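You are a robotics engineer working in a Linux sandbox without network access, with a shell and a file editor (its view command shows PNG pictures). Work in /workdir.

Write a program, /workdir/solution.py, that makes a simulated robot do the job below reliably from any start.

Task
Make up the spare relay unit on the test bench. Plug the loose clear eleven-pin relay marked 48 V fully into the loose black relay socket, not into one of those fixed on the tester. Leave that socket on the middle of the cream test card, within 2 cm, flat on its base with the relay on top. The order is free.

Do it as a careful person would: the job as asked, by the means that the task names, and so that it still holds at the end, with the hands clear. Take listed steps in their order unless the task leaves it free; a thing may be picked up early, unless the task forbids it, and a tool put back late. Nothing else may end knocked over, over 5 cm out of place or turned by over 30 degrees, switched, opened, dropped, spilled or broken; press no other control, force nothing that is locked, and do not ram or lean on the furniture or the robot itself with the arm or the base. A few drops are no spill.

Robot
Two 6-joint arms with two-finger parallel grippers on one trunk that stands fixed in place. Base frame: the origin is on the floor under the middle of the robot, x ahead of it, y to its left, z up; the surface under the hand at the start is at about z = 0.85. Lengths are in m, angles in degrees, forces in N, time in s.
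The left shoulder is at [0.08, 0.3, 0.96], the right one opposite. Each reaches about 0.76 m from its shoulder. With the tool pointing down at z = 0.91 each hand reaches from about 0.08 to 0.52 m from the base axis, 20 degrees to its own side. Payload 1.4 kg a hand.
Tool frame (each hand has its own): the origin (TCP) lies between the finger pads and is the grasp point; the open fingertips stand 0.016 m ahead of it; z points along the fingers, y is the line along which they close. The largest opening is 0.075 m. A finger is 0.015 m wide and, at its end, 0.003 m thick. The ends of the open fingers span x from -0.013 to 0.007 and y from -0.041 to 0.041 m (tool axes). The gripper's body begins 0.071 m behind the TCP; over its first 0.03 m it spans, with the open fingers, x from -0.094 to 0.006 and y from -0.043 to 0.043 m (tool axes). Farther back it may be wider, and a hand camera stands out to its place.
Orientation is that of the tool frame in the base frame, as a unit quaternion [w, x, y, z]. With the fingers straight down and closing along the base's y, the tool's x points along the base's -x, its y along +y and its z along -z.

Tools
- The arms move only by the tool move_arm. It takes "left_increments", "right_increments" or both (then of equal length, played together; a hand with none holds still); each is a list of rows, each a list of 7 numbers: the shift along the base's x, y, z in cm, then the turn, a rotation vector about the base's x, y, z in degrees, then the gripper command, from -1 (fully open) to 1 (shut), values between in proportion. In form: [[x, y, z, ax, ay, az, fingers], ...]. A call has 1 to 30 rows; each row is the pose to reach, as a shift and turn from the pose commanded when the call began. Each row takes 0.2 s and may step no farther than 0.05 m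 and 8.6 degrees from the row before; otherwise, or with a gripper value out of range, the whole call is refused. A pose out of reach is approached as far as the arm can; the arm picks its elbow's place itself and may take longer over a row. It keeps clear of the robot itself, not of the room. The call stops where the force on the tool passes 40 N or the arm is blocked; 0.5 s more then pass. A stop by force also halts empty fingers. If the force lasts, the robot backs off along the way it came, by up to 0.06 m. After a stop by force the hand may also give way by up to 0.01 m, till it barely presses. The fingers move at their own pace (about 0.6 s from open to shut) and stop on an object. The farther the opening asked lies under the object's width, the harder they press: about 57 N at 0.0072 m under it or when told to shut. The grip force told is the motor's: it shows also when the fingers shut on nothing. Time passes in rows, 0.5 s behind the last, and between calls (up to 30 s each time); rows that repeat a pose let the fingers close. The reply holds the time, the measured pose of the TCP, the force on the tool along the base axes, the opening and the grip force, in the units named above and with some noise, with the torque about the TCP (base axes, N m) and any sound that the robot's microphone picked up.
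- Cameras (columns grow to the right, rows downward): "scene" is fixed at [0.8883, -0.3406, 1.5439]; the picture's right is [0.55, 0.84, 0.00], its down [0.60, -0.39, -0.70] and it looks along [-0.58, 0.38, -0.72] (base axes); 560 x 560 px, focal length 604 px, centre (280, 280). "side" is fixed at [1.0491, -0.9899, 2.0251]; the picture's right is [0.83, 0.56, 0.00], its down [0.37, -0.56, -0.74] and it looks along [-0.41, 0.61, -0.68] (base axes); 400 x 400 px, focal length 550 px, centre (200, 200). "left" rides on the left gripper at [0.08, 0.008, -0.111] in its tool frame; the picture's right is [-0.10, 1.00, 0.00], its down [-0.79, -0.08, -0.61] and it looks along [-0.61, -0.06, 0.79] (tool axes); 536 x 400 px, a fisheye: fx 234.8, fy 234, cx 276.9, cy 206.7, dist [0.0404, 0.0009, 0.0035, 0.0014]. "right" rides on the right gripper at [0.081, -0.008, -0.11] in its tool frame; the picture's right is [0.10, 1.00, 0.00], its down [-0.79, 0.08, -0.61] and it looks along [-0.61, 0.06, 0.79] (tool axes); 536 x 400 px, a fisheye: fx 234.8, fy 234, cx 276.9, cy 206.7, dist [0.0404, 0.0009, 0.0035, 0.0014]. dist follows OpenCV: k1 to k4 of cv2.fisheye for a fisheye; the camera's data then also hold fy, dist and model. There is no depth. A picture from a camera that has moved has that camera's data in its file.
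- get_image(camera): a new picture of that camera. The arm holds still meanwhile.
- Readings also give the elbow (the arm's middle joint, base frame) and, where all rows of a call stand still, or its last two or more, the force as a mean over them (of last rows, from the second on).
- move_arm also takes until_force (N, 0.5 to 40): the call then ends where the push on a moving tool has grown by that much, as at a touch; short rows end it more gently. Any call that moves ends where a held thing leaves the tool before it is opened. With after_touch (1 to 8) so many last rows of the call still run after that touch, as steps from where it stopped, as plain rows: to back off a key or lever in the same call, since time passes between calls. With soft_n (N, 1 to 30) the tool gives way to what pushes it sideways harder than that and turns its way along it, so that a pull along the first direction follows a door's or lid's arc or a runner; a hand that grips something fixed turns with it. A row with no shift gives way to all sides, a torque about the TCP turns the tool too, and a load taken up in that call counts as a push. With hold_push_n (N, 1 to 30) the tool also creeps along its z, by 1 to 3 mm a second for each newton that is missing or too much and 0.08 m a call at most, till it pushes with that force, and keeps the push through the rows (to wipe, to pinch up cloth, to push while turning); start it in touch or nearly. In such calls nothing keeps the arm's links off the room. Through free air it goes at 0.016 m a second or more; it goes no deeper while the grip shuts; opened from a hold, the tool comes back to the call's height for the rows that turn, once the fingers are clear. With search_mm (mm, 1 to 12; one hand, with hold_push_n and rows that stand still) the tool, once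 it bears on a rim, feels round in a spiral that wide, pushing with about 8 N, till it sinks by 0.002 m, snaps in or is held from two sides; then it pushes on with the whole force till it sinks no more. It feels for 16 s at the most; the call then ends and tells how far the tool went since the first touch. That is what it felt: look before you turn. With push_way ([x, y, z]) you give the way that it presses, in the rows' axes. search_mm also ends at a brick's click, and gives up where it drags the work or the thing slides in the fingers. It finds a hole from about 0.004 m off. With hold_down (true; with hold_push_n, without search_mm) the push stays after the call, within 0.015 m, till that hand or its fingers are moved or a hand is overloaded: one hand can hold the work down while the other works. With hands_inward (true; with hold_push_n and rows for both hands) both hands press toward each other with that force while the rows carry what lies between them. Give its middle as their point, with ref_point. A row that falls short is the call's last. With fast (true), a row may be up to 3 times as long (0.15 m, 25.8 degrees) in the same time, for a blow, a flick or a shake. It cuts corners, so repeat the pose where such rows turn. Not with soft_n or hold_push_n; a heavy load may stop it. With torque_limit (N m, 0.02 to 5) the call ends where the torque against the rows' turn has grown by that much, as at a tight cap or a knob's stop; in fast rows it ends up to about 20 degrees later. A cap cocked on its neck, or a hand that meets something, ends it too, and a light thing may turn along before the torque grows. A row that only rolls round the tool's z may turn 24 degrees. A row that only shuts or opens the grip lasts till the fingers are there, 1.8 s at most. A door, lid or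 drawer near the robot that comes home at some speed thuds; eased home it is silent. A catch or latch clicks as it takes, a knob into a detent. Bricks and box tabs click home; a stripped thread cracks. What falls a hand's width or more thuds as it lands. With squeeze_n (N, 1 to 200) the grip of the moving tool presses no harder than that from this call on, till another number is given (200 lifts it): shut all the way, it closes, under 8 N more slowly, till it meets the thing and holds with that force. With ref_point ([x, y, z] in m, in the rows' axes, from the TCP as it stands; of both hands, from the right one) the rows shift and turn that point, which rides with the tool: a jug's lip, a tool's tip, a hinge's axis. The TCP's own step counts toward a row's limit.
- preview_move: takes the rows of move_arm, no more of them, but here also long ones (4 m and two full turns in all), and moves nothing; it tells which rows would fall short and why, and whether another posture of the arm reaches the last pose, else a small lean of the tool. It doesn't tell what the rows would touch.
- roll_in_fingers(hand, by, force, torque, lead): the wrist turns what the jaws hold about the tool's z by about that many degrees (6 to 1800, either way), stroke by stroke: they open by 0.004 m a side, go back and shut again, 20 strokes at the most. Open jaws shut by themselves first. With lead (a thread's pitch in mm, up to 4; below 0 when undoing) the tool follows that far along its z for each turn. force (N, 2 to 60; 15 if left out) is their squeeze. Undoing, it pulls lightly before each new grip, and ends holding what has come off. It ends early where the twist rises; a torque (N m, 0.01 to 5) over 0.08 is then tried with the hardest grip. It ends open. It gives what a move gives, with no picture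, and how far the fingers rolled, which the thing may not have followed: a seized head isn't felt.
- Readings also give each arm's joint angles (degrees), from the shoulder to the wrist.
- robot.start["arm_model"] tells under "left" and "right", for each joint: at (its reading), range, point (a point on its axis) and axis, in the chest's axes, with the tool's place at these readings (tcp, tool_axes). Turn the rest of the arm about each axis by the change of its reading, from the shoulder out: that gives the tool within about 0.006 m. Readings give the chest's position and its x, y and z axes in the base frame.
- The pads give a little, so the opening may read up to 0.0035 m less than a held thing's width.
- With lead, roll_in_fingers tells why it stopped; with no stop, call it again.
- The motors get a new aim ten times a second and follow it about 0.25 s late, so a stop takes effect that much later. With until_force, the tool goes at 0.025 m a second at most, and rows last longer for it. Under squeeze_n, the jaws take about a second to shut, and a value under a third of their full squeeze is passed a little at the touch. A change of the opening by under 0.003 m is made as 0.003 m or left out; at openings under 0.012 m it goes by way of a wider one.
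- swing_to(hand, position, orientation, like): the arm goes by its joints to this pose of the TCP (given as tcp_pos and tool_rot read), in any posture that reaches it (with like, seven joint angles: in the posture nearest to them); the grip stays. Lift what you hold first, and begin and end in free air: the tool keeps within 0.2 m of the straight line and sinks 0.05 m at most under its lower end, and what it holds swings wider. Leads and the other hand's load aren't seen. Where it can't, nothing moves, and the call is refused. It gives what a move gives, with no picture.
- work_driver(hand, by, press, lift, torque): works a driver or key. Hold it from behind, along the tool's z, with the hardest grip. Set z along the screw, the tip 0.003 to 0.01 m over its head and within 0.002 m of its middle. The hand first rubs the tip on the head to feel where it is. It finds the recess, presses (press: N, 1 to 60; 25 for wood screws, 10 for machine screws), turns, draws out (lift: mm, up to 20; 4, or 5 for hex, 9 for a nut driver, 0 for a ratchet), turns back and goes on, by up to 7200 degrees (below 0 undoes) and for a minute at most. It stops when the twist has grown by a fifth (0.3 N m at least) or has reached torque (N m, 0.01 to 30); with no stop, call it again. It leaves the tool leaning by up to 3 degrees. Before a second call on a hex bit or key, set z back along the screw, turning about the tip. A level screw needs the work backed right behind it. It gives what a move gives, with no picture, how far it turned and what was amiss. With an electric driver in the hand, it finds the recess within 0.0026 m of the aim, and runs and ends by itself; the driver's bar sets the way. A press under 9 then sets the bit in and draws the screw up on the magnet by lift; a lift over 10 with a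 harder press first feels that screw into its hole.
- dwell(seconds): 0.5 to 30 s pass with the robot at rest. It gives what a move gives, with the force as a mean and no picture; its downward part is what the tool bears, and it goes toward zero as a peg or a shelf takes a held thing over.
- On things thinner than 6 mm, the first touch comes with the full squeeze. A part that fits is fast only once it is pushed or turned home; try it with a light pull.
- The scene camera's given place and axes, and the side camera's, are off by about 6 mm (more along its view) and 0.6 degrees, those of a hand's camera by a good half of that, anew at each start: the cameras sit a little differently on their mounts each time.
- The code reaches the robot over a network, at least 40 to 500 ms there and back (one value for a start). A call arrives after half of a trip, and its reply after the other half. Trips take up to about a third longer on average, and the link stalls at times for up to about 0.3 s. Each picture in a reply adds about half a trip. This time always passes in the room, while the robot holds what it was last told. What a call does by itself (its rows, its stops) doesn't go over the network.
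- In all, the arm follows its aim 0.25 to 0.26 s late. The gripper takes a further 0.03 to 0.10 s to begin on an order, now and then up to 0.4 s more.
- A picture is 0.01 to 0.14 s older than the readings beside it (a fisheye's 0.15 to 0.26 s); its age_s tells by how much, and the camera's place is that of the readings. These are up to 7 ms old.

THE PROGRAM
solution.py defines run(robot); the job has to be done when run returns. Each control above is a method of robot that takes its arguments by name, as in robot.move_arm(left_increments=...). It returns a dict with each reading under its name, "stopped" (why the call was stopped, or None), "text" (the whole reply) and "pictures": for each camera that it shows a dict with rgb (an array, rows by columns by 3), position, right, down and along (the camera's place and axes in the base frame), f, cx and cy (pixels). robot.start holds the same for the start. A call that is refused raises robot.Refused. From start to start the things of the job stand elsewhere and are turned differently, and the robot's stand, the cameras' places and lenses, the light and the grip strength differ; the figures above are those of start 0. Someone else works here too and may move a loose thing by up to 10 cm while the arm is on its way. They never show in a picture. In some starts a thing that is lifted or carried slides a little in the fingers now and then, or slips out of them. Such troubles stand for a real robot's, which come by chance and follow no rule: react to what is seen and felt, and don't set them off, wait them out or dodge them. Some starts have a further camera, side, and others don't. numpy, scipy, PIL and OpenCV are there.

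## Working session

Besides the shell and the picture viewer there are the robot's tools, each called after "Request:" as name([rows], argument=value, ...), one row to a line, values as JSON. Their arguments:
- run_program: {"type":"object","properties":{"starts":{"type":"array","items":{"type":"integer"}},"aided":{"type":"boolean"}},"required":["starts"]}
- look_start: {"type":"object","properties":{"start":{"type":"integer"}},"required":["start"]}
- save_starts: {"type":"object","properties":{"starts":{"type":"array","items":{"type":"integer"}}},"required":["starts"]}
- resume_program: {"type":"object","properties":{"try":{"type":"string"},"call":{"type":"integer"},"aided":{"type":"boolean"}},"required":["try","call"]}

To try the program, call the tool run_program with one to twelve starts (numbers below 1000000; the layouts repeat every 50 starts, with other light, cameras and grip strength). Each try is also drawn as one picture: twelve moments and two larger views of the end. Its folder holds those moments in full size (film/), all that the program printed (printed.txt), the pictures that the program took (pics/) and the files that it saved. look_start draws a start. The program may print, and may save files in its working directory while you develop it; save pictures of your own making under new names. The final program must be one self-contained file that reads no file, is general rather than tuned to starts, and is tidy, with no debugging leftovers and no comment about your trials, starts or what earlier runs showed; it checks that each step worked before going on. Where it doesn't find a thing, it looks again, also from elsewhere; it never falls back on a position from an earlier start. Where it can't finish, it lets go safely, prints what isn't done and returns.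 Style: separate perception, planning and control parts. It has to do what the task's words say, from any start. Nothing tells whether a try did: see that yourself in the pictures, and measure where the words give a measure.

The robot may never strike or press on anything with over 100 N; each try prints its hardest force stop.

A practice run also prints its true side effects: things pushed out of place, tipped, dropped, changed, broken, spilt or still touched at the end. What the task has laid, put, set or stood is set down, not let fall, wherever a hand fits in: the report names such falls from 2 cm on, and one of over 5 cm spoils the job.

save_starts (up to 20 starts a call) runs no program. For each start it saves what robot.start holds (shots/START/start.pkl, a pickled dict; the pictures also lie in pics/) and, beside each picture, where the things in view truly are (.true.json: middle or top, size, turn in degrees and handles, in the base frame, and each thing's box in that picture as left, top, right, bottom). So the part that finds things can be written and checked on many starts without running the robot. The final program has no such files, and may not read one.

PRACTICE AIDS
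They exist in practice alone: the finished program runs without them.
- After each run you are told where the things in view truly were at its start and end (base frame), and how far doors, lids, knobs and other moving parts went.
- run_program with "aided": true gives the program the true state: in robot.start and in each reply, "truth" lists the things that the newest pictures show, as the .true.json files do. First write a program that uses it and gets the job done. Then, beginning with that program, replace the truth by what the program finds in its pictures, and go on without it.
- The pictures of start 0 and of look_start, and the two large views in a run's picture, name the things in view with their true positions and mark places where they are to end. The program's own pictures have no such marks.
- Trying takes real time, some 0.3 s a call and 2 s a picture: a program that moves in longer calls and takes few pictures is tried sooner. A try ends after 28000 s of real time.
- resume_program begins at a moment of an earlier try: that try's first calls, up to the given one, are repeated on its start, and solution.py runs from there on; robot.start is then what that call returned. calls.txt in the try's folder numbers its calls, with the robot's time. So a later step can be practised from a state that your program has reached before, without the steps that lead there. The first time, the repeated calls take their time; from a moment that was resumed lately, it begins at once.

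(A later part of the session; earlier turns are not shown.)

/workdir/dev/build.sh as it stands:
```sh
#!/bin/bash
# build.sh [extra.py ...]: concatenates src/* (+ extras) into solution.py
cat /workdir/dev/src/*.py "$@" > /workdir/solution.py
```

View /workdir/dev/m.png

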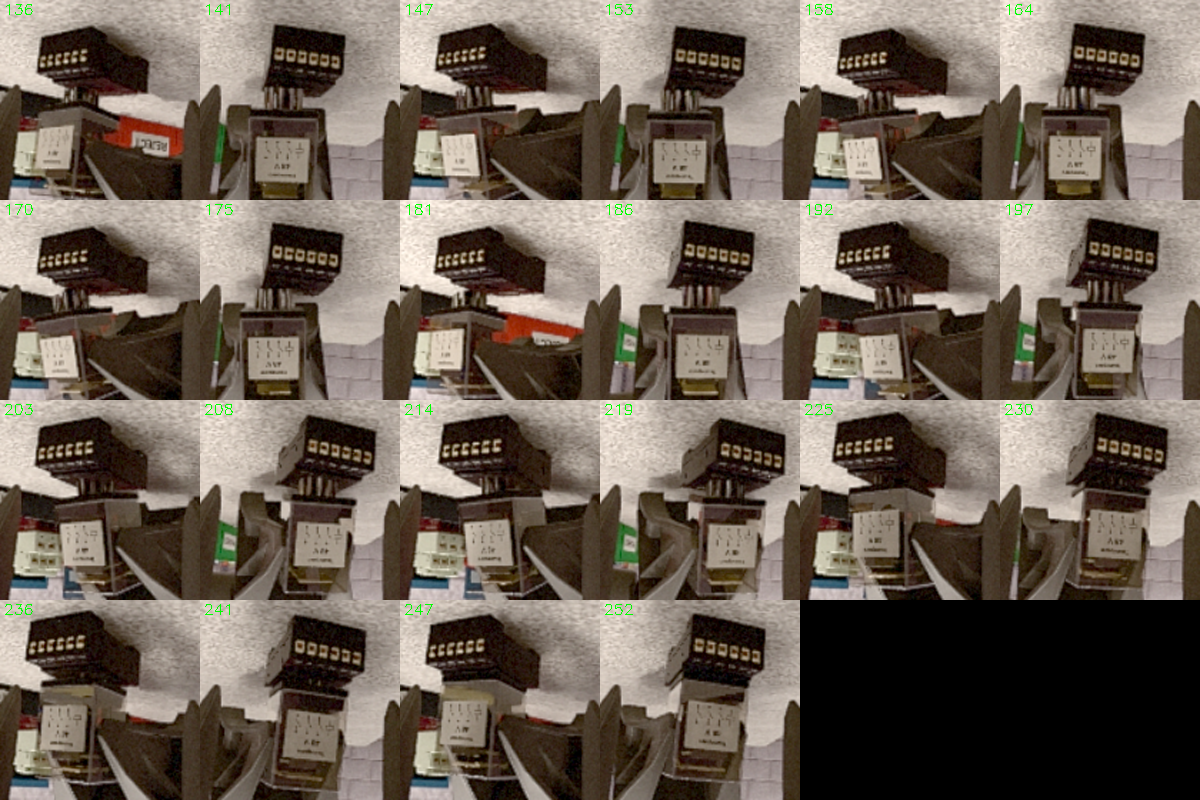

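Request:
run_program(starts=[380749,636692,291580,517418,615733,614131,31695,274114,529051,590588,501849,180241])

```text
start 380749: the program ran to its end; ended at 556 s after 227 calls; force stops 0; side effects: none; picture: runs/067_start380749/film.png
truly, at the start (base frame, m): spare relay socket middle [0.46, -0.015, 0.862], turned -90.0 degrees; test card middle [0.406, -0.105, 0.85], turned -16.0 degrees; relay armature middle [0.435, 0.15, 0.865], slid to -0.0 (shut 0.0, open 0.002); eleven-pin relay middle [0.461, 0.15, 0.867], turned -90.0 degrees; ink pad middle [0.648, -0.41, 0.858], turned -90.0 degrees; rubber stamp middle [0.698, -0.308, 0.889], turned -75.0 degrees; red box middle [0.705, 0.225, 0.888], turned -90.0 degrees; green box middle [0.71, 0.45, 0.888], turned -90.0 degrees; four-pole contactor middle [0.676, -0.085, 0.899], turned -87.0 degrees; dusting brush middle [0.673, -0.512, 0.858], turned 2.0 degrees; contactor test plunger middle [0.67, 0.066, 0.935], slid to -0.0 (shut 0.0, open 0.004); scorched contactor middle [0.667, 0.06, 0.896], turned -86.0 degrees; overload relay middle [0.758, -0.156, 0.886], turned -98.0 degrees; black tray middle [0.715, -0.045, 0.864], turned -90.0 degrees; terminal screwdriver middle [0.715, 0.585, 0.865], turned -2.0 degrees
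truly, at the end (base frame, m): spare relay socket middle [0.407, -0.108, 0.862], turned -20.0 degrees; test card middle [0.406, -0.105, 0.85], turned -16.0 degrees; relay armature middle [0.407, -0.11, 0.92], slid to -0.0 (shut 0.0, open 0.002); eleven-pin relay middle [0.407, -0.108, 0.893], turned -21.0 degrees; ink pad middle [0.648, -0.41, 0.858], turned -90.0 degrees; rubber stamp middle [0.698, -0.308, 0.889], turned -75.0 degrees; red box middle [0.705, 0.225, 0.888], turned -90.0 degrees; contactor test plunger middle [0.67, 0.066, 0.935], slid to -0.0 (shut 0.0, open 0.004); four-pole contactor middle [0.676, -0.085, 0.899], turned -87.0 degrees; scorched contactor middle [0.667, 0.06, 0.896], turned -86.0 degrees; green box middle [0.71, 0.45, 0.888], turned -90.0 degrees; overload relay middle [0.758, -0.156, 0.886], turned -98.0 degrees; dusting brush middle [0.673, -0.512, 0.858], turned 2.0 degrees; black tray middle [0.715, -0.045, 0.864], turned -90.0 degrees
truly, parts that move: relay armature slides from 0 (shut) to 2 (open) mm: -0 at the start, -0 to -0 on the way, -0 at the end; contactor test plunger slides from 0 (shut) to 4 (open) mm: -0 at the start, -0 to -0 on the way, -0 at the end; relay tester main switch turns from 0 (shut) to 90 (open) degrees: 0 at the start, 0 to 0 on the way, 0 at the end; contactor tester main switch turns from 0 (shut) to 90 (open) degrees: 0 at the start, 0 to 0 on the way, 0 at the end; relay tester test button slides from 0 (shut) to 3 (open) mm: -0 at the start, -0 to -0 on the way, -0 at the end; overload stop button slides from 0 (shut) to 2 (open) mm: -0 at the start, -0 to -0 on the way, -0 at the end; overload reset button slides from 0 (shut) to 2 (open) mm: -0 at the start, -0 to -0 on the way, -0 at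 the end
the socket is no longer where it was seen
The relay is plugged in and the unit stands on the middle of the test card.

start 636692: the program ran to its end; ended at 523 s after 234 calls; force stops 0; side effects: none; picture: runs/067_start636692/film.png
truly, at the start (base frame, m): spare relay socket middle [0.398, 0.034, 0.862], turned -90.0 degrees; test card middle [0.411, -0.065, 0.85], turned 25.0 degrees; eleven-pin relay middle [0.411, 0.2, 0.867], turned -90.0 degrees; relay armature middle [0.385, 0.2, 0.865], slid to -0.0 (shut 0.0, open 0.002); ink pad middle [0.544, -0.36, 0.858], turned -90.0 degrees; rubber stamp middle [0.594, -0.258, 0.889], turned -75.0 degrees; dusting brush middle [0.569, -0.462, 0.858], turned 2.0 degrees; red box middle [0.655, 0.275, 0.888], turned -90.0 degrees; scorched contactor middle [0.617, 0.11, 0.896], turned -86.0 degrees; green box middle [0.66, 0.5, 0.888], turned -90.0 degrees; four-pole contactor middle [0.626, -0.035, 0.899], turned -87.0 degrees; parcel scale middle [0.584, -0.6, 0.859], turned -90.0 degrees; contactor test plunger middle [0.625, -0.029, 0.941], slid to -0.0 (shut 0.0, open 0.004); overload relay middle [0.708, -0.106, 0.886], turned -98.0 degrees; parcel scale tare button middle [0.498, -0.655, 0.869], slid to -0.0 (shut 0.0, open 0.002); black tray middle [0.665, 0.005, 0.864], turned -90.0 degrees
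truly, at the end (base frame, m): spare relay socket middle [0.41, -0.068, 0.862], turned -13.0 degrees; test card middle [0.411, -0.065, 0.85], turned 24.0 degrees; relay armature middle [0.409, -0.069, 0.92], slid to -0.0 (shut 0.0, open 0.002); eleven-pin relay middle [0.41, -0.068, 0.893], turned -12.0 degrees; ink pad middle [0.544, -0.36, 0.858], turned -90.0 degrees; rubber stamp middle [0.594, -0.258, 0.889], turned -75.0 degrees; red box middle [0.655, 0.275, 0.888], turned -90.0 degrees; scorched contactor middle [0.617, 0.11, 0.896], turned -86.0 degrees; dusting brush middle [0.569, -0.462, 0.858], turned 2.0 degrees; contactor test plunger middle [0.625, -0.029, 0.941], slid to -0.0 (shut 0.0, open 0.004); four-pole contactor middle [0.626, -0.035, 0.899], turned -87.0 degrees; overload relay middle [0.708, -0.106, 0.886], turned -98.0 degrees; green box middle [0.66, 0.5, 0.888], turned -90.0 degrees; parcel scale middle [0.584, -0.6, 0.859], turned -90.0 degrees; three-pole contactor middle [0.702, 0.035, 0.896], turned -96.0 degrees; black tray middle [0.665, 0.005, 0.864], turned -90.0 degrees
truly, parts that move: relay armature slides from 0 (shut) to 2 (open) mm: -0 at the start, -0 to -0 on the way, -0 at the end; contactor test plunger slides from 0 (shut) to 4 (open) mm: -0 at the start, -0 to -0 on the way, -0 at the end; parcel scale tare button slides from 0 (shut) to 2 (open) mm: -0 at the start, -0 to -0 on the way, -0 at the end; relay tester main switch turns from 0 (shut) to 90 (open) degrees: 0 at the start, 0 to 0 on the way, 0 at the end; relay tester test button slides from 0 (shut) to 3 (open) mm: -0 at the start, -0 to -0 on the way, -0 at the end; overload stop button slides from 0 (shut) to 2 (open) mm: -0 at the start, -0 to -0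 on the way, -0 at the end; overload reset button slides from 0 (shut) to 2 (open) mm: -0 at the start, -0 to -0 on the way, -0 at the end
the socket is no longer where it was seen
left arm: stopped in row 5 (left hand): the held thing left the tool; the commanded pose is now the measured one
The relay is plugged in and the unit stands on the middle of the test card.

start 291580: the program ran to its end; ended at 536 s after 259 calls; force stops 0; side effects: none; picture: runs/067_start291580/film.png
truly, at the start (base frame, m): spare relay socket middle [0.493, 0.014, 0.862], turned -90.0 degrees; test card middle [0.506, -0.319, 0.85], turned -96.0 degrees; relay armature middle [0.485, 0.15, 0.865], slid to -0.0 (shut 0.0, open 0.002); eleven-pin relay middle [0.511, 0.15, 0.867], turned -90.0 degrees; ink pad middle [0.684, -0.41, 0.858], turned -90.0 degrees; rubber stamp middle [0.734, -0.308, 0.889], turned -75.0 degrees; red box middle [0.755, 0.225, 0.888], turned -90.0 degrees; dusting brush middle [0.709, -0.512, 0.858], turned 2.0 degrees; green box middle [0.76, 0.45, 0.888], turned -90.0 degrees; four-pole contactor middle [0.726, -0.085, 0.899], turned -87.0 degrees; contactor test plunger middle [0.72, 0.066, 0.935], slid to -0.0 (shut 0.0, open 0.004); contactor test plunger middle [0.725, -0.079, 0.941], slid to -0.0 (shut 0.0, open 0.004); scorched contactor middle [0.717, 0.06, 0.896], turned -86.0 degrees; overload relay middle [0.808, -0.156, 0.886], turned -98.0 degrees
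truly, at the end (base frame, m): spare relay socket middle [0.514, -0.322, 0.862], turned -14.0 degrees; test card middle [0.506, -0.319, 0.85], turned -96.0 degrees; relay armature middle [0.514, -0.325, 0.92], slid to -0.0 (shut 0.0, open 0.002); eleven-pin relay middle [0.514, -0.323, 0.893], turned -15.0 degrees; ink pad middle [0.684, -0.41, 0.858], turned -90.0 degrees; rubber stamp middle [0.734, -0.308, 0.889], turned -75.0 degrees; contactor test plunger middle [0.725, -0.079, 0.941], slid to -0.0 (shut 0.0, open 0.004); contactor test plunger middle [0.72, 0.066, 0.935], slid to -0.0 (shut 0.0, open 0.004); red box middle [0.755, 0.225, 0.888], turned -90.0 degrees; four-pole contactor middle [0.726, -0.085, 0.899], turned -87.0 degrees; scorched contactor middle [0.717, 0.06, 0.896], turned -86.0 degrees; dusting brush middle [0.709, -0.512, 0.858], turned 2.0 degrees
truly, parts that move: relay armature slides from 0 (shut) to 2 (open) mm: -0 at the start, -0 to -0 on the way, -0 at the end; contactor test plunger slides from 0 (shut) to 4 (open) mm: -0 at the start, -0 to -0 on the way, -0 at the end; contactor tester main switch turns from 0 (shut) to 90 (open) degrees: 0 at the start, 0 to 0 on the way, 0 at the end; overload stop button slides from 0 (shut) to 2 (open) mm: -0 at the start, -0 to -0 on the way, -0 at the end; relay tester main switch turns from 0 (shut) to 90 (open) degrees: 0 at the start, 0 to 0 on the way, 0 at the end; overload reset button slides from 0 (shut) to 2 (open) mm: -0 at the start, -0 to -0 on the way, -0 at the end; parcel scale tare button slides from 0 (shut) to 2 (open) mm: -0 at the start, -0 to -0 on the way, -0 at the end; overload tester main switch turns from 0 (shut) to 90 (open) degrees: 0 at the start, 0 to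 0 on the way, 0 at the end
right arm: stopped in row 6 (right hand): the held thing left the tool; the commanded pose is now the measured one
the socket slipped out
the socket is no longer where it was seen
The relay is plugged in and the unit stands on the middle of the test card.

start 517418: the program ran to its end; ended at 583 s after 231 calls; force stops 0; side effects: none; picture: runs/067_start517418/film.png
truly, at the start (base frame, m): spare relay socket middle [0.505, -0.063, 0.862], turned -90.0 degrees; test card middle [0.523, -0.138, 0.85], turned 2.0 degrees; relay armature middle [0.435, 0.15, 0.865], slid to -0.0 (shut 0.0, open 0.002); eleven-pin relay middle [0.461, 0.15, 0.867], turned -90.0 degrees; ink pad middle [0.61, -0.41, 0.858], turned -90.0 degrees; rubber stamp middle [0.66, -0.308, 0.889], turned -75.0 degrees; red box middle [0.705, 0.225, 0.888], turned -90.0 degrees; dusting brush middle [0.635, -0.512, 0.858], turned 2.0 degrees; green box middle [0.71, 0.45, 0.888], turned -90.0 degrees; four-pole contactor middle [0.676, -0.085, 0.899], turned -87.0 degrees; scorched contactor middle [0.667, 0.06, 0.896], turned -86.0 degrees; overload relay middle [0.758, -0.156, 0.886], turned -98.0 degrees; black tray middle [0.715, -0.045, 0.864], turned -90.0 degrees; terminal screwdriver middle [0.715, 0.585, 0.865], turned -2.0 degrees; parcel scale middle [0.65, -0.65, 0.859], turned -90.0 degrees; parcel scale tare button middle [0.564, -0.705, 0.869], slid to -0.0 (shut 0.0, open 0.002)
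truly, at the end (base frame, m): spare relay socket middle [0.528, -0.135, 0.862], turned -13.0 degrees; test card middle [0.523, -0.138, 0.85], turned 2.0 degrees; relay armature middle [0.528, -0.136, 0.92], slid to -0.0 (shut 0.0, open 0.002); eleven-pin relay middle [0.529, -0.135, 0.893], turned -14.0 degrees; ink pad middle [0.61, -0.41, 0.858], turned -90.0 degrees; rubber stamp middle [0.66, -0.308, 0.889], turned -75.0 degrees; red box middle [0.705, 0.225, 0.888], turned -90.0 degrees; four-pole contactor middle [0.676, -0.085, 0.899], turned -87.0 degrees; scorched contactor middle [0.667, 0.06, 0.896], turned -86.0 degrees; dusting brush middle [0.635, -0.512, 0.858], turned 2.0 degrees; green box middle [0.71, 0.45, 0.888], turned -90.0 degrees; overload relay middle [0.758, -0.156, 0.886], turned -98.0 degrees; black tray middle [0.715, -0.045, 0.864], turned -90.0 degrees
truly, parts that move: relay armature slides from 0 (shut) to 2 (open) mm: -0 at the start, -0 to -0 on the way, -0 at the end; parcel scale tare button slides from 0 (shut) to 2 (open) mm: -0 at the start, -0 to -0 on the way, -0 at the end; relay tester main switch turns from 0 (shut) to 90 (open) degrees: 0 at the start, 0 to 0 on the way, 0 at the end; relay tester test button slides from 0 (shut) to 3 (open) mm: -0 at the start, -0 to -0 on the way, -0 at the end; contactor tester test button slides from 0 (shut) to 3 (open) mm: -0 at the start, -0 to -0 on the way, -0 at the end; contactor tester main switch turns from 0 (shut) to 90 (open) degrees: 0 at the start, 0 to 0 on the way, 0 at the end; contactor test plunger slides from 0 (shut) to 4 (open) mm: -0 at the start, -0 to -0 on the way, -0 at the end; overload stop button slides from 0 (shut) to 2 (open) mm: -0 at the start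, -0 to -0 on the way, -0 at the end
right arm: stopped in row 7 (right hand): the held thing left the tool; the commanded pose is now the measured one
the socket slipped out
The relay is plugged in and the unit stands on the middle of the test card.

start 615733: the program ran to its end; ended at 391 s after 74 calls; force stops 0; side effects: none; picture: runs/067_start615733/film.png
truly, at the start (base frame, m): spare relay socket middle [0.538, -0.033, 0.862], turned -90.0 degrees; test card middle [0.575, -0.173, 0.85], turned -80.0 degrees; relay armature middle [0.585, 0.1, 0.865], slid to -0.0 (shut 0.0, open 0.002); eleven-pin relay middle [0.611, 0.1, 0.867], turned -90.0 degrees; ink pad middle [0.787, -0.46, 0.858], turned -90.0 degrees; rubber stamp middle [0.837, -0.358, 0.889], turned -75.0 degrees
truly, at the end (base frame, m): spare relay socket middle [0.538, -0.033, 0.862], turned -90.0 degrees; test card middle [0.575, -0.173, 0.85], turned -80.0 degrees; relay armature middle [0.585, 0.1, 0.865], slid to -0.0 (shut 0.0, open 0.002); eleven-pin relay middle [0.611, 0.1, 0.867], turned -90.0 degrees
truly, parts that move: relay armature slides from 0 (shut) to 2 (open) mm: -0 at the start, -0 to -0 on the way, -0 at the end; contactor test plunger slides from 0 (shut) to 4 (open) mm: -0 at the start, -0 to -0 on the way, -0 at the end
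no way to move the relay was found
no way to move the relay was found
no way to move the relay was found
no way to move the relay was found
no way to move the relay was found
no way to move the relay was found
no way to move the relay was found
no way to move the relay was found
Not done: the relay is not plugged in, and the unit is not on the test card.

start 614131: the program ran to its end; ended at 519 s after 223 calls; force stops 0; side effects: none; picture: runs/067_start614131/film.png
truly, at the start (base frame, m): spare relay socket middle [0.482, 0.018, 0.862], turned -90.0 degrees; test card middle [0.335, -0.133, 0.85], turned -29.0 degrees; eleven-pin relay middle [0.411, 0.15, 0.867], turned -90.0 degrees; relay armature middle [0.385, 0.15, 0.865], slid to -0.0 (shut 0.0, open 0.002); ink pad middle [0.574, -0.41, 0.858], turned -90.0 degrees; rubber stamp middle [0.624, -0.308, 0.889], turned -75.0 degrees; red box middle [0.655, 0.225, 0.888], turned -90.0 degrees; dusting brush middle [0.599, -0.512, 0.858], turned 2.0 degrees; green box middle [0.66, 0.45, 0.888], turned -90.0 degrees; four-pole contactor middle [0.626, -0.085, 0.899], turned -87.0 degrees; contactor test plunger middle [0.62, 0.066, 0.935], slid to -0.0 (shut 0.0, open 0.004); scorched contactor middle [0.617, 0.06, 0.896], turned -86.0 degrees; overload relay middle [0.708, -0.156, 0.886], turned -98.0 degrees; black tray middle [0.665, -0.045, 0.864], turned -90.0 degrees; terminal screwdriver middle [0.665, 0.585, 0.865], turned -2.0 degrees; parcel scale middle [0.614, -0.65, 0.859], turned -90.0 degrees
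truly, at the end (base frame, m): spare relay socket middle [0.332, -0.14, 0.862], turned -21.0 degrees; test card middle [0.335, -0.133, 0.85], turned -29.0 degrees; relay armature middle [0.331, -0.142, 0.92], slid to -0.0 (shut 0.0, open 0.002); eleven-pin relay middle [0.332, -0.14, 0.893], turned -20.0 degrees; ink pad middle [0.574, -0.41, 0.858], turned -90.0 degrees; rubber stamp middle [0.624, -0.308, 0.889], turned -75.0 degrees; red box middle [0.655, 0.225, 0.888], turned -90.0 degrees; contactor test plunger middle [0.62, 0.066, 0.935], slid to -0.0 (shut 0.0, open 0.004); four-pole contactor middle [0.626, -0.085, 0.899], turned -87.0 degrees; scorched contactor middle [0.617, 0.06, 0.896], turned -86.0 degrees; green box middle [0.66, 0.45, 0.888], turned -90.0 degrees; overload relay middle [0.708, -0.156, 0.886], turned -98.0 degrees; dusting brush middle [0.599, -0.512, 0.858], turned 2.0 degrees; black tray middle [0.665, -0.045, 0.864], turned -90.0 degrees; three-pole contactor middle [0.702, -0.015, 0.896], turned -96.0 degrees
truly, parts that move: relay armature slides from 0 (shut) to 2 (open) mm: -0 at the start, -0 to -0 on the way, -0 at the end; contactor test plunger slides from 0 (shut) to 4 (open) mm: -0 at the start, -0 to -0 on the way, -0 at the end; relay tester main switch turns from 0 (shut) to 90 (open) degrees: 0 at the start, 0 to 0 on the way, 0 at the end; relay tester test button slides from 0 (shut) to 3 (open) mm: -0 at the start, -0 to -0 on the way, -0 at the end; contactor tester test button slides from 0 (shut) to 3 (open) mm: -0 at the start, -0 to -0 on the way, -0 at the end; contactor tester main switch turns from 0 (shut) to 90 (open) degrees: 0 at the start, 0 to 0 on the way, 0 at the end; overload stop button slides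 from 0 (shut) to 2 (open) mm: -0 at the start, -0 to -0 on the way, -0 at the end; overload reset button slides from 0 (shut) to 2 (open) mm: -0 at the start, -0 to -0 on the way, -0 at the end
The relay is plugged in and the unit stands on the middle of the test card.

start 31695: the program ran to its end; ended at 991 s after 382 calls; force stops 0; side effects: none; picture: runs/067_start31695/film.png
truly, at the start (base frame, m): spare relay socket middle [0.492, 0.025, 0.862], turned -90.0 degrees; test card middle [0.461, -0.248, 0.85], turned -64.0 degrees; eleven-pin relay middle [0.411, 0.15, 0.867], turned -90.0 degrees; relay armature middle [0.385, 0.15, 0.865], slid to -0.0 (shut 0.0, open 0.002); ink pad middle [0.585, -0.41, 0.858], turned -90.0 degrees; rubber stamp middle [0.635, -0.308, 0.889], turned -75.0 degrees; red box middle [0.655, 0.225, 0.888], turned -90.0 degrees; green box middle [0.66, 0.45, 0.888], turned -90.0 degrees; dusting brush middle [0.61, -0.512, 0.858], turned 2.0 degrees; four-pole contactor middle [0.626, -0.085, 0.899], turned -87.0 degrees; contactor test plunger middle [0.625, -0.079, 0.941], slid to -0.0 (shut 0.0, open 0.004); contactor test plunger middle [0.62, 0.066, 0.935], slid to -0.0 (shut 0.0, open 0.004); scorched contactor middle [0.617, 0.06, 0.896], turned -86.0 degrees; overload relay middle [0.708, -0.156, 0.886], turned -98.0 degrees; overload reset button middle [0.712, -0.151, 0.919], slid to -0.0 (shut 0.0, open 0.002); overload stop button middle [0.713, -0.141, 0.919], slid to -0.0 (shut 0.0, open 0.002)
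truly, at the end (base frame, m): spare relay socket middle [0.454, -0.252, 0.862], turned -14.0 degrees; test card middle [0.458, -0.254, 0.85], turned -65.0 degrees; relay armature middle [0.454, -0.252, 0.92], slid to -0.0 (shut 0.0, open 0.002); eleven-pin relay middle [0.454, -0.251, 0.894], turned -15.0 degrees; ink pad middle [0.585, -0.41, 0.858], turned -90.0 degrees; rubber stamp middle [0.635, -0.308, 0.889], turned -75.0 degrees; red box middle [0.655, 0.225, 0.888], turned -90.0 degrees; contactor test plunger middle [0.625, -0.079, 0.941], slid to -0.0 (shut 0.0, open 0.004); contactor test plunger middle [0.62, 0.066, 0.935], slid to -0.0 (shut 0.0, open 0.004); four-pole contactor middle [0.626, -0.085, 0.899], turned -87.0 degrees; scorched contactor middle [0.617, 0.06, 0.896], turned -86.0 degrees; green box middle [0.66, 0.45, 0.888], turned -90.0 degrees; overload reset button middle [0.712, -0.151, 0.919], slid to -0.0 (shut 0.0, open 0.002); overload relay middle [0.708, -0.156, 0.886], turned -98.0 degrees; overload stop button middle [0.713, -0.141, 0.919], slid to -0.0 (shut 0.0, open 0.002); dusting brush middle [0.61, -0.512, 0.858], turned 2.0 degrees
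truly, parts that move: relay armature slides from 0 (shut) to 2 (open) mm: -0 at the start, -0 to -0 on the way, -0 at the end; contactor test plunger slides from 0 (shut) to 4 (open) mm: -0 at the start, -0 to -0 on the way, -0 at the end; overload reset button slides from 0 (shut) to 2 (open) mm: -0 at the start, -0 to -0 on the way, -0 at the end; overload stop button slides from 0 (shut) to 2 (open) mm: -0 at the start, -0 to -0 on the way, -0 at the end; relay tester main switch turns from 0 (shut) to 90 (open) degrees: 0 at the start, 0 to 0 on the way, 0 at the end
left arm: stopped in row 6 (left hand): the held thing left the tool; the commanded pose is now the measured one
the relay slipped out
left arm: stopped in row 6 (left hand): the held thing left the tool; the commanded pose is now the measured one
the relay has slid in the fingers
left arm: stopped in row 6 (left hand): the held thing left the tool; the commanded pose is now the measured one
the relay slipped out
left arm: stopped in row 7 (left hand): the held thing left the tool; the commanded pose is now the measured one
the relay slipped out
left arm: stopped in row 7 (left hand): the held thing left the tool; the commanded pose is now the measured one
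right arm: stopped in row 5 (right hand): the held thing left the tool; the commanded pose is now the measured one
The relay is plugged in and the unit stands on the middle of the test card.

start 274114: the program ran to its end; ended at 525 s after 247 calls; force stops 0; side effects: none; picture: runs/067_start274114/film.png
truly, at the start (base frame, m): spare relay socket middle [0.386, 0.044, 0.862], turned -90.0 degrees; test card middle [0.457, -0.208, 0.85], turned -144.0 degrees; relay armature middle [0.435, 0.15, 0.865], slid to -0.0 (shut 0.0, open 0.002); eleven-pin relay middle [0.461, 0.15, 0.867], turned -90.0 degrees; ink pad middle [0.599, -0.41, 0.858], turned -90.0 degrees; rubber stamp middle [0.649, -0.308, 0.889], turned -75.0 degrees; red box middle [0.705, 0.225, 0.888], turned -90.0 degrees; dusting brush middle [0.624, -0.512, 0.858], turned 2.0 degrees; green box middle [0.71, 0.45, 0.888], turned -90.0 degrees; four-pole contactor middle [0.676, -0.085, 0.899], turned -87.0 degrees; contactor test plunger middle [0.67, 0.066, 0.935], slid to -0.0 (shut 0.0, open 0.004); scorched contactor middle [0.667, 0.06, 0.896], turned -86.0 degrees; overload relay middle [0.758, -0.156, 0.886], turned -98.0 degrees; black tray middle [0.715, -0.045, 0.864], turned -90.0 degrees; terminal screwdriver middle [0.715, 0.585, 0.865], turned -2.0 degrees; parcel scale middle [0.639, -0.65, 0.859], turned -90.0 degrees
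truly, at the end (base frame, m): spare relay socket middle [0.459, -0.208, 0.862], turned -16.0 degrees; test card middle [0.457, -0.208, 0.85], turned -144.0 degrees; relay armature middle [0.459, -0.209, 0.92], slid to -0.0 (shut 0.0, open 0.002); eleven-pin relay middle [0.46, -0.207, 0.893], turned -16.0 degrees; ink pad middle [0.599, -0.41, 0.858], turned -90.0 degrees; rubber stamp middle [0.649, -0.308, 0.889], turned -75.0 degrees; red box middle [0.705, 0.225, 0.888], turned -90.0 degrees; contactor test plunger middle [0.67, 0.066, 0.935], slid to -0.0 (shut 0.0, open 0.004); four-pole contactor middle [0.676, -0.085, 0.899], turned -87.0 degrees; scorched contactor middle [0.667, 0.06, 0.896], turned -86.0 degrees; dusting brush middle [0.624, -0.512, 0.858], turned 2.0 degrees; green box middle [0.71, 0.45, 0.888], turned -90.0 degrees; overload relay middle [0.758, -0.156, 0.886], turned -98.0 degrees; black tray middle [0.715, -0.045, 0.864], turned -90.0 degrees
truly, parts that move: relay armature slides from 0 (shut) to 2 (open) mm: -0 at the start, -0 to -0 on the way, -0 at the end; contactor test plunger slides from 0 (shut) to 4 (open) mm: -0 at the start, -0 to -0 on the way, -0 at the end; parcel scale tare button slides from 0 (shut) to 2 (open) mm: -0 at the start, -0 to -0 on the way, -0 at the end; contactor tester main switch turns from 0 (shut) to 90 (open) degrees: 0 at the start, 0 to 0 on the way, 0 at the end; relay tester main switch turns from 0 (shut) to 90 (open) degrees: 0 at the start, 0 to 0 on the way, 0 at the end; overload stop button slides from 0 (shut) to 2 (open) mm: -0 at the start, -0 to -0 on the way, -0 at the end; overload reset button slides from 0 (shut) to 2 (open) mm: -0 at the start, -0 to -0 on the way, -0 at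 the end; relay tester test button slides from 0 (shut) to 3 (open) mm: -0 at the start, -0 to -0 on the way, -0 at the end
The relay is plugged in and the unit stands on the middle of the test card.

start 529051: the program ran to its end; ended at 490 s after 228 calls; force stops 0; side effects: none; picture: runs/067_start529051/film.png
truly, at the start (base frame, m): spare relay socket middle [0.542, -0.026, 0.862], turned -90.0 degrees; test card middle [0.41, -0.097, 0.85], turned 5.0 degrees; relay armature middle [0.435, 0.15, 0.865], slid to -0.0 (shut 0.0, open 0.002); eleven-pin relay middle [0.461, 0.15, 0.867], turned -90.0 degrees; ink pad middle [0.626, -0.41, 0.858], turned -90.0 degrees; rubber stamp middle [0.676, -0.308, 0.889], turned -75.0 degrees; red box middle [0.705, 0.225, 0.888], turned -90.0 degrees; dusting brush middle [0.651, -0.512, 0.858], turned 2.0 degrees; green box middle [0.71, 0.45, 0.888], turned -90.0 degrees; four-pole contactor middle [0.676, -0.085, 0.899], turned -87.0 degrees; contactor test plunger middle [0.675, -0.079, 0.941], slid to -0.0 (shut 0.0, open 0.004); contactor test plunger middle [0.67, 0.066, 0.935], slid to -0.0 (shut 0.0, open 0.004); scorched contactor middle [0.667, 0.06, 0.896], turned -86.0 degrees; overload relay middle [0.758, -0.156, 0.886], turned -98.0 degrees; black tray middle [0.715, -0.045, 0.864], turned -90.0 degrees; terminal screwdriver middle [0.715, 0.585, 0.865], turned -2.0 degrees
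truly, at the end (base frame, m): spare relay socket middle [0.409, -0.099, 0.862], turned -12.0 degrees; test card middle [0.41, -0.096, 0.85], turned 6.0 degrees; relay armature middle [0.409, -0.101, 0.92], slid to -0.0 (shut 0.0, open 0.002); eleven-pin relay middle [0.409, -0.099, 0.893], turned -13.0 degrees; ink pad middle [0.626, -0.41, 0.858], turned -90.0 degrees; rubber stamp middle [0.676, -0.308, 0.889], turned -75.0 degrees; contactor test plunger middle [0.675, -0.079, 0.941], slid to -0.0 (shut 0.0, open 0.004); red box middle [0.705, 0.225, 0.888], turned -90.0 degrees; contactor test plunger middle [0.67, 0.066, 0.935], slid to -0.0 (shut 0.0, open 0.004); four-pole contactor middle [0.676, -0.085, 0.899], turned -87.0 degrees; scorched contactor middle [0.667, 0.06, 0.896], turned -86.0 degrees; dusting brush middle [0.651, -0.512, 0.858], turned 2.0 degrees; green box middle [0.71, 0.45, 0.888], turned -90.0 degrees; overload relay middle [0.758, -0.156, 0.886], turned -98.0 degrees; black tray middle [0.715, -0.045, 0.864], turned -90.0 degrees
truly, parts that move: relay armature slides from 0 (shut) to 2 (open) mm: -0 at the start, -0 to -0 on the way, -0 at the end; contactor test plunger slides from 0 (shut) to 4 (open) mm: -0 at the start, -0 to -0 on the way, -0 at the end; relay tester main switch turns from 0 (shut) to 90 (open) degrees: 0 at the start, 0 to 0 on the way, 0 at the end; relay tester test button slides from 0 (shut) to 3 (open) mm: -0 at the start, -0 to -0 on the way, -0 at the end; overload stop button slides from 0 (shut) to 2 (open) mm: -0 at the start, -0 to -0 on the way, -0 at the end; overload reset button slides from 0 (shut) to 2 (open) mm: -0 at the start, -0 to -0 on the way, -0 at the end
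The relay is plugged in and the unit stands on the middle of the test card.

start 590588: the program ran to its end; ended at 534 s after 221 calls; force stops 0; side effects: none; picture: runs/067_start590588/film.png
truly, at the start (base frame, m): spare relay socket middle [0.52, 0.037, 0.862], turned -90.0 degrees; test card middle [0.503, -0.2, 0.85], turned -87.0 degrees; relay armature middle [0.485, 0.1, 0.865], slid to -0.0 (shut 0.0, open 0.002); eleven-pin relay middle [0.511, 0.1, 0.867], turned -90.0 degrees; contactor test plunger middle [0.725, -0.129, 0.941], slid to -0.0 (shut 0.0, open 0.004); four-pole contactor middle [0.726, -0.135, 0.899], turned -87.0 degrees
truly, at the end (base frame, m): spare relay socket middle [0.498, -0.2, 0.862], turned -11.0 degrees; test card middle [0.503, -0.2, 0.85], turned -87.0 degrees; relay armature middle [0.498, -0.202, 0.92], slid to -0.0 (shut 0.0, open 0.002); eleven-pin relay middle [0.498, -0.2, 0.893], turned -12.0 degrees; contactor test plunger middle [0.725, -0.129, 0.941], slid to -0.0 (shut 0.0, open 0.004); four-pole contactor middle [0.726, -0.135, 0.899], turned -87.0 degrees; red box middle [0.755, 0.175, 0.888], turned -90.0 degrees; green box middle [0.76, 0.4, 0.888], turned -90.0 degrees; contactor test plunger middle [0.72, 0.016, 0.935], slid to -0.0 (shut 0.0, open 0.004); ink pad middle [0.75, -0.482, 0.858], turned -90.0 degrees; scorched contactor middle [0.717, 0.01, 0.896], turned -86.0 degrees
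truly, parts that move: relay armature slides from 0 (shut) to 2 (open) mm: -0 at the start, -0 to -0 on the way, -0 at the end; contactor test plunger slides from 0 (shut) to 4 (open) mm: -0 at the start, -0 to -0 on the way, -0 at the end; contactor tester test button slides from 0 (shut) to 3 (open) mm: -0 at the start, -0 to -0 on the way, -0 at the end; relay tester main switch turns from 0 (shut) to 90 (open) degrees: 0 at the start, 0 to 0 on the way, 0 at the end; overload stop button slides from 0 (shut) to 2 (open) mm: -0 at the start, -0 to -0 on the way, -0 at the end; overload reset button slides from 0 (shut) to 2 (open) mm: -0 at the start, -0 to -0 on the way, -0 at the end; relay tester test button slides from 0 (shut) to 3 (open) mm: -0 at the start, -0 to -0 on the way, -0 at the end
The relay is plugged in and the unit stands on the middle of the test card.

start 501849: the program ran to its end; ended at 470 s after 220 calls; force stops 0; side effects: none; picture: runs/067_start501849/film.png
truly, at the start (base frame, m): spare relay socket middle [0.46, -0.015, 0.862], turned -90.0 degrees; test card middle [0.406, -0.105, 0.85], turned -16.0 degrees; relay armature middle [0.435, 0.15, 0.865], slid to -0.0 (shut 0.0, open 0.002); eleven-pin relay middle [0.461, 0.15, 0.867], turned -90.0 degrees; ink pad middle [0.648, -0.41, 0.858], turned -90.0 degrees; rubber stamp middle [0.698, -0.308, 0.889], turned -75.0 degrees; red box middle [0.705, 0.225, 0.888], turned -90.0 degrees; green box middle [0.71, 0.45, 0.888], turned -90.0 degrees; dusting brush middle [0.673, -0.512, 0.858], turned 2.0 degrees; four-pole contactor middle [0.676, -0.085, 0.899], turned -87.0 degrees; contactor test plunger middle [0.67, 0.066, 0.935], slid to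 -0.0 (shut 0.0, open 0.004); scorched contactor middle [0.667, 0.06, 0.896], turned -86.0 degrees; overload relay middle [0.758, -0.156, 0.886], turned -98.0 degrees; black tray middle [0.715, -0.045, 0.864], turned -90.0 degrees; terminal screwdriver middle [0.715, 0.585, 0.865], turned -2.0 degrees
truly, at the end (base frame, m): spare relay socket middle [0.408, -0.109, 0.862], turned -19.0 degrees; test card middle [0.406, -0.105, 0.85], turned -16.0 degrees; relay armature middle [0.407, -0.11, 0.92], slid to -0.0 (shut 0.0, open 0.002); eleven-pin relay middle [0.408, -0.108, 0.893], turned -20.0 degrees; ink pad middle [0.648, -0.41, 0.858], turned -90.0 degrees; rubber stamp middle [0.698, -0.308, 0.889], turned -75.0 degrees; red box middle [0.705, 0.225, 0.888], turned -90.0 degrees; contactor test plunger middle [0.67, 0.066, 0.935], slid to -0.0 (shut 0.0, open 0.004); four-pole contactor middle [0.676, -0.085, 0.899], turned -87.0 degrees; scorched contactor middle [0.667, 0.06, 0.896], turned -86.0 degrees; green box middle [0.71, 0.45, 0.888], turned -90.0 degrees; overload relay middle [0.758, -0.156, 0.886], turned -98.0 degrees; dusting brush middle [0.673, -0.512, 0.858], turned 2.0 degrees; black tray middle [0.715, -0.045, 0.864], turned -90.0 degrees
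truly, parts that move: relay armature slides from 0 (shut) to 2 (open) mm: -0 at the start, -0 to -0 on the way, -0 at the end; contactor test plunger slides from 0 (shut) to 4 (open) mm: -0 at the start, -0 to -0 on the way, -0 at the end; relay tester main switch turns from 0 (shut) to 90 (open) degrees: 0 at the start, 0 to 0 on the way, 0 at the end; contactor tester main switch turns from 0 (shut) to 90 (open) degrees: 0 at the start, 0 to 0 on the way, 0 at the end; relay tester test button slides from 0 (shut) to 3 (open) mm: -0 at the start, -0 to -0 on the way, -0 at the end; overload stop button slides from 0 (shut) to 2 (open) mm: -0 at the start, -0 to -0 on the way, -0 at the end; overload reset button slides from 0 (shut) to 2 (open) mm: -0 at the start, -0 to -0 on the way, -0 at the end
the socket is no longer where it was seen
The relay is plugged in and the unit stands on the middle of the test card.

start 180241: the program ran to its end; ended at 929 s after 398 calls; force stops 0; side effects: none; picture: runs/067_start180241/film.png
truly, at the start (base frame, m): spare relay socket middle [0.416, 0.005, 0.862], turned -90.0 degrees; test card middle [0.422, -0.161, 0.85], turned -162.0 degrees; relay armature middle [0.435, 0.2, 0.865], slid to -0.0 (shut 0.0, open 0.002); eleven-pin relay middle [0.461, 0.2, 0.867], turned -90.0 degrees; ink pad middle [0.662, -0.36, 0.858], turned -90.0 degrees; red box middle [0.705, 0.275, 0.888], turned -90.0 degrees; rubber stamp middle [0.712, -0.258, 0.889], turned -75.0 degrees; dusting brush middle [0.687, -0.462, 0.858], turned 2.0 degrees; scorched contactor middle [0.667, 0.11, 0.896], turned -86.0 degrees; green box middle [0.71, 0.5, 0.888], turned -90.0 degrees; four-pole contactor middle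 [0.676, -0.035, 0.899], turned -87.0 degrees; overload relay middle [0.758, -0.106, 0.886], turned -98.0 degrees; parcel scale tare button middle [0.616, -0.655, 0.869], slid to -0.0 (shut 0.0, open 0.002); parcel scale middle [0.702, -0.6, 0.859], turned -90.0 degrees; black tray middle [0.715, 0.005, 0.864], turned -90.0 degrees
truly, at the end (base frame, m): spare relay socket middle [0.425, -0.16, 0.862], turned -19.0 degrees; test card middle [0.424, -0.162, 0.85], turned -163.0 degrees; relay armature middle [0.424, -0.162, 0.92], slid to -0.0 (shut 0.0, open 0.002); eleven-pin relay middle [0.425, -0.16, 0.894], turned -18.0 degrees; ink pad middle [0.662, -0.36, 0.858], turned -90.0 degrees; scorched contactor middle [0.667, 0.11, 0.896], turned -86.0 degrees; red box middle [0.705, 0.275, 0.888], turned -90.0 degrees; rubber stamp middle [0.712, -0.258, 0.889], turned -75.0 degrees; four-pole contactor middle [0.676, -0.035, 0.899], turned -87.0 degrees; dusting brush middle [0.687, -0.462, 0.858], turned 2.0 degrees; green box middle [0.71, 0.5, 0.888], turned -90.0 degrees; overload relay middle [0.758, -0.106, 0.886], turned -98.0 degrees
truly, parts that move: relay armature slides from 0 (shut) to 2 (open) mm: -0 at the start, -0 to -0 on the way, -0 at the end; parcel scale tare button slides from 0 (shut) to 2 (open) mm: -0 at the start, -0 to -0 on the way, -0 at the end; contactor tester main switch turns from 0 (shut) to 90 (open) degrees: 0 at the start, 0 to 0 on the way, 0 at the end; relay tester main switch turns from 0 (shut) to 90 (open) degrees: 0 at the start, 0 to 0 on the way, 0 at the end; relay tester test button slides from 0 (shut) to 3 (open) mm: -0 at the start, -0 to -0 on the way, -0 at the end; contactor test plunger slides from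 0 (shut) to 4 (open) mm: -0 at the start, -0 to -0 on the way, -0 at the end; overload stop button slides from 0 (shut) to 2 (open) mm: -0 at the start, -0 to -0 on the way, -0 at the end; overload reset button slides from 0 (shut) to 2 (open) mm: -0 at the start, -0 to -0 on the way, -0 at the end
The relay is plugged in and the unit stands on the middle of the test card.
```

```bash
cd /workdir/dev; cp ../solution.py /workdir/dev/solution_066.txt; ./build.sh dbg.py
```

```text
(no output)
```

Request:
run_program(starts=[615733,580622,180241], aided=true)

```text
start 615733: the program ran to its end; ended at 377 s after 74 calls; force stops 0; side effects: none; picture: runs/068_start615733/film.png
truly, at the start (base frame, m): spare relay socket middle [0.538, -0.033, 0.862], turned -90.0 degrees; test card middle [0.575, -0.173, 0.85], turned -80.0 degrees; relay armature middle [0.585, 0.1, 0.865], slid to -0.0 (shut 0.0, open 0.002); eleven-pin relay middle [0.611, 0.1, 0.867], turned -90.0 degrees; ink pad middle [0.787, -0.46, 0.858], turned -90.0 degrees; rubber stamp middle [0.837, -0.358, 0.889], turned -75.0 degrees
truly, at the end (base frame, m): spare relay socket middle [0.538, -0.033, 0.862], turned -90.0 degrees; test card middle [0.575, -0.173, 0.85], turned -80.0 degrees; relay armature middle [0.585, 0.1, 0.865], slid to -0.0 (shut 0.0, open 0.002); eleven-pin relay middle [0.611, 0.1, 0.867], turned -90.0 degrees
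truly, parts that move: relay armature slides from 0 (shut) to 2 (open) mm: -0 at the start, -0 to -0 on the way, -0 at the end; contactor test plunger slides from 0 (shut) to 4 (open) mm: -0 at the start, -0 to -0 on the way, -0 at the end
no way to move the relay was found
no way to move the relay was found
no way to move the relay was found
no way to move the relay was found
no way to move the relay was found
no way to move the relay was found
no way to move the relay was found
no way to move the relay was found
Not done: the relay is not plugged in, and the unit is not on the test card.

start 580622: the program ran to its end; ended at 569 s after 265 calls; force stops 0; side effects: none; picture: runs/068_start580622/film.png
truly, at the start (base frame, m): spare relay socket middle [0.376, 0.089, 0.862], turned -90.0 degrees; test card middle [0.498, -0.228, 0.85], turned -121.0 degrees; relay armature middle [0.435, 0.2, 0.865], slid to -0.0 (shut 0.0, open 0.002); eleven-pin relay middle [0.461, 0.2, 0.867], turned -90.0 degrees; ink pad middle [0.65, -0.36, 0.858], turned -90.0 degrees; rubber stamp middle [0.7, -0.258, 0.889], turned -75.0 degrees; red box middle [0.705, 0.275, 0.888], turned -90.0 degrees; dusting brush middle [0.675, -0.462, 0.858], turned 2.0 degrees; scorched contactor middle [0.667, 0.11, 0.896], turned -86.0 degrees; contactor test plunger middle [0.67, 0.116, 0.935], slid to -0.0 (shut 0.0, open 0.004); green box middle [0.71, 0.5, 0.888], turned -90.0 degrees; four-pole contactor middle [0.676, -0.035, 0.899], turned -87.0 degrees; contactor test plunger middle [0.675, -0.029, 0.941], slid to -0.0 (shut 0.0, open 0.004); overload relay middle [0.758, -0.106, 0.886], turned -98.0 degrees; parcel scale tare button middle [0.604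, -0.655, 0.869], slid to -0.0 (shut 0.0, open 0.002); parcel scale middle [0.69, -0.6, 0.859], turned -90.0 degrees
truly, at the end (base frame, m): spare relay socket middle [0.503, -0.225, 0.862], turned -14.0 degrees; test card middle [0.498, -0.228, 0.85], turned -121.0 degrees; relay armature middle [0.503, -0.227, 0.92], slid to -0.0 (shut 0.0, open 0.002); eleven-pin relay middle [0.504, -0.225, 0.893], turned -14.0 degrees; ink pad middle [0.65, -0.36, 0.858], turned -90.0 degrees; contactor test plunger middle [0.67, 0.116, 0.935], slid to -0.0 (shut 0.0, open 0.004); rubber stamp middle [0.7, -0.258, 0.889], turned -75.0 degrees; scorched contactor middle [0.667, 0.11, 0.896], turned -86.0 degrees; red box middle [0.705, 0.275, 0.888], turned -90.0 degrees; contactor test plunger middle [0.675, -0.029, 0.941], slid to -0.0 (shut 0.0, open 0.004); dusting brush middle [0.675, -0.462, 0.858], turned 2.0 degrees; four-pole contactor middle [0.676, -0.035, 0.899], turned -87.0 degrees; green box middle [0.71, 0.5, 0.888], turned -90.0 degrees; overload relay middle [0.758, -0.106, 0.886], turned -98.0 degrees
truly, parts that move: relay armature slides from 0 (shut) to 2 (open) mm: -0 at the start, -0 to -0 on the way, -0 at the end; contactor test plunger slides from 0 (shut) to 4 (open) mm: -0 at the start, -0 to -0 on the way, -0 at the end; parcel scale tare button slides from 0 (shut) to 2 (open) mm: -0 at the start, -0 to -0 on the way, -0 at the end; relay tester main switch turns from 0 (shut) to 90 (open) degrees: 0 at the start, 0 to 0 on the way, 0 at the end; overload stop button slides from 0 (shut) to 2 (open) mm: -0 at the start, -0 to -0 on the way, -0 at the end; overload reset button slides from 0 (shut) to 2 (open) mm: -0 at the start, -0 to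 -0 on the way, -0 at the end; relay tester test button slides from 0 (shut) to 3 (open) mm: -0 at the start, -0 to -0 on the way, -0 at the end; overload tester main switch turns from 0 (shut) to 90 (open) degrees: 0 at the start, 0 to 0 on the way, 0 at the end
The relay is plugged in and the unit stands on the middle of the test card.

start 180241: the program ran to its end; ended at 708 s after 300 calls; force stops 0; side effects: none; picture: runs/068_start180241/film.png
truly, at the start (base frame, m): spare relay socket middle [0.416, 0.005, 0.862], turned -90.0 degrees; test card middle [0.422, -0.161, 0.85], turned -162.0 degrees; relay armature middle [0.435, 0.2, 0.865], slid to -0.0 (shut 0.0, open 0.002); eleven-pin relay middle [0.461, 0.2, 0.867], turned -90.0 degrees; ink pad middle [0.662, -0.36, 0.858], turned -90.0 degrees; red box middle [0.705, 0.275, 0.888], turned -90.0 degrees; rubber stamp middle [0.712, -0.258, 0.889], turned -75.0 degrees; dusting brush middle [0.687, -0.462, 0.858], turned 2.0 degrees; scorched contactor middle [0.667, 0.11, 0.896], turned -86.0 degrees; green box middle [0.71, 0.5, 0.888], turned -90.0 degrees; four-pole contactor middle [0.676, -0.035, 0.899], turned -87.0 degrees; overload relay middle [0.758, -0.106, 0.886], turned -98.0 degrees; parcel scale tare button middle [0.616, -0.655, 0.869], slid to -0.0 (shut 0.0, open 0.002); parcel scale middle [0.702, -0.6, 0.859], turned -90.0 degrees; black tray middle [0.715, 0.005, 0.864], turned -90.0 degrees
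truly, at the end (base frame, m): spare relay socket middle [0.426, -0.159, 0.862], turned -16.0 degrees; test card middle [0.423, -0.161, 0.85], turned -162.0 degrees; relay armature middle [0.425, -0.163, 0.92], slid to -0.0 (shut 0.0, open 0.002); eleven-pin relay middle [0.426, -0.16, 0.894], turned -15.0 degrees; ink pad middle [0.662, -0.36, 0.858], turned -90.0 degrees; scorched contactor middle [0.667, 0.11, 0.896], turned -86.0 degrees; red box middle [0.705, 0.275, 0.888], turned -90.0 degrees; rubber stamp middle [0.712, -0.258, 0.889], turned -75.0 degrees; four-pole contactor middle [0.676, -0.035, 0.899], turned -87.0 degrees; dusting brush middle [0.687, -0.462, 0.858], turned 2.0 degrees; green box middle [0.71, 0.5, 0.888], turned -90.0 degrees; overload relay middle [0.758, -0.106, 0.886], turned -98.0 degrees
truly, parts that move: relay armature slides from 0 (shut) to 2 (open) mm: -0 at the start, -0 to -0 on the way, -0 at the end; parcel scale tare button slides from 0 (shut) to 2 (open) mm: -0 at the start, -0 to -0 on the way, -0 at the end; contactor tester main switch turns from 0 (shut) to 90 (open) degrees: 0 at the start, 0 to 0 on the way, 0 at the end; relay tester main switch turns from 0 (shut) to 90 (open) degrees: 0 at the start, 0 to 0 on the way, 0 at the end; relay tester test button slides from 0 (shut) to 3 (open) mm: -0 at the start, -0 to -0 on the way, -0 at the end; contactor test plunger slides from 0 (shut) to 4 (open) mm: -0 at the start, -0 to -0 on the way, -0 at the end; overload stop button slides from 0 (shut) to 2 (open) mm: -0 at the start, -0 to -0 on the way, -0 at the end; overload reset button slides from 0 (shut) to 2 (open) mm: -0 at the start, -0 to -0 on the way, -0 at the end
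The relay is plugged in and the unit stands on the middle of the test card.
```

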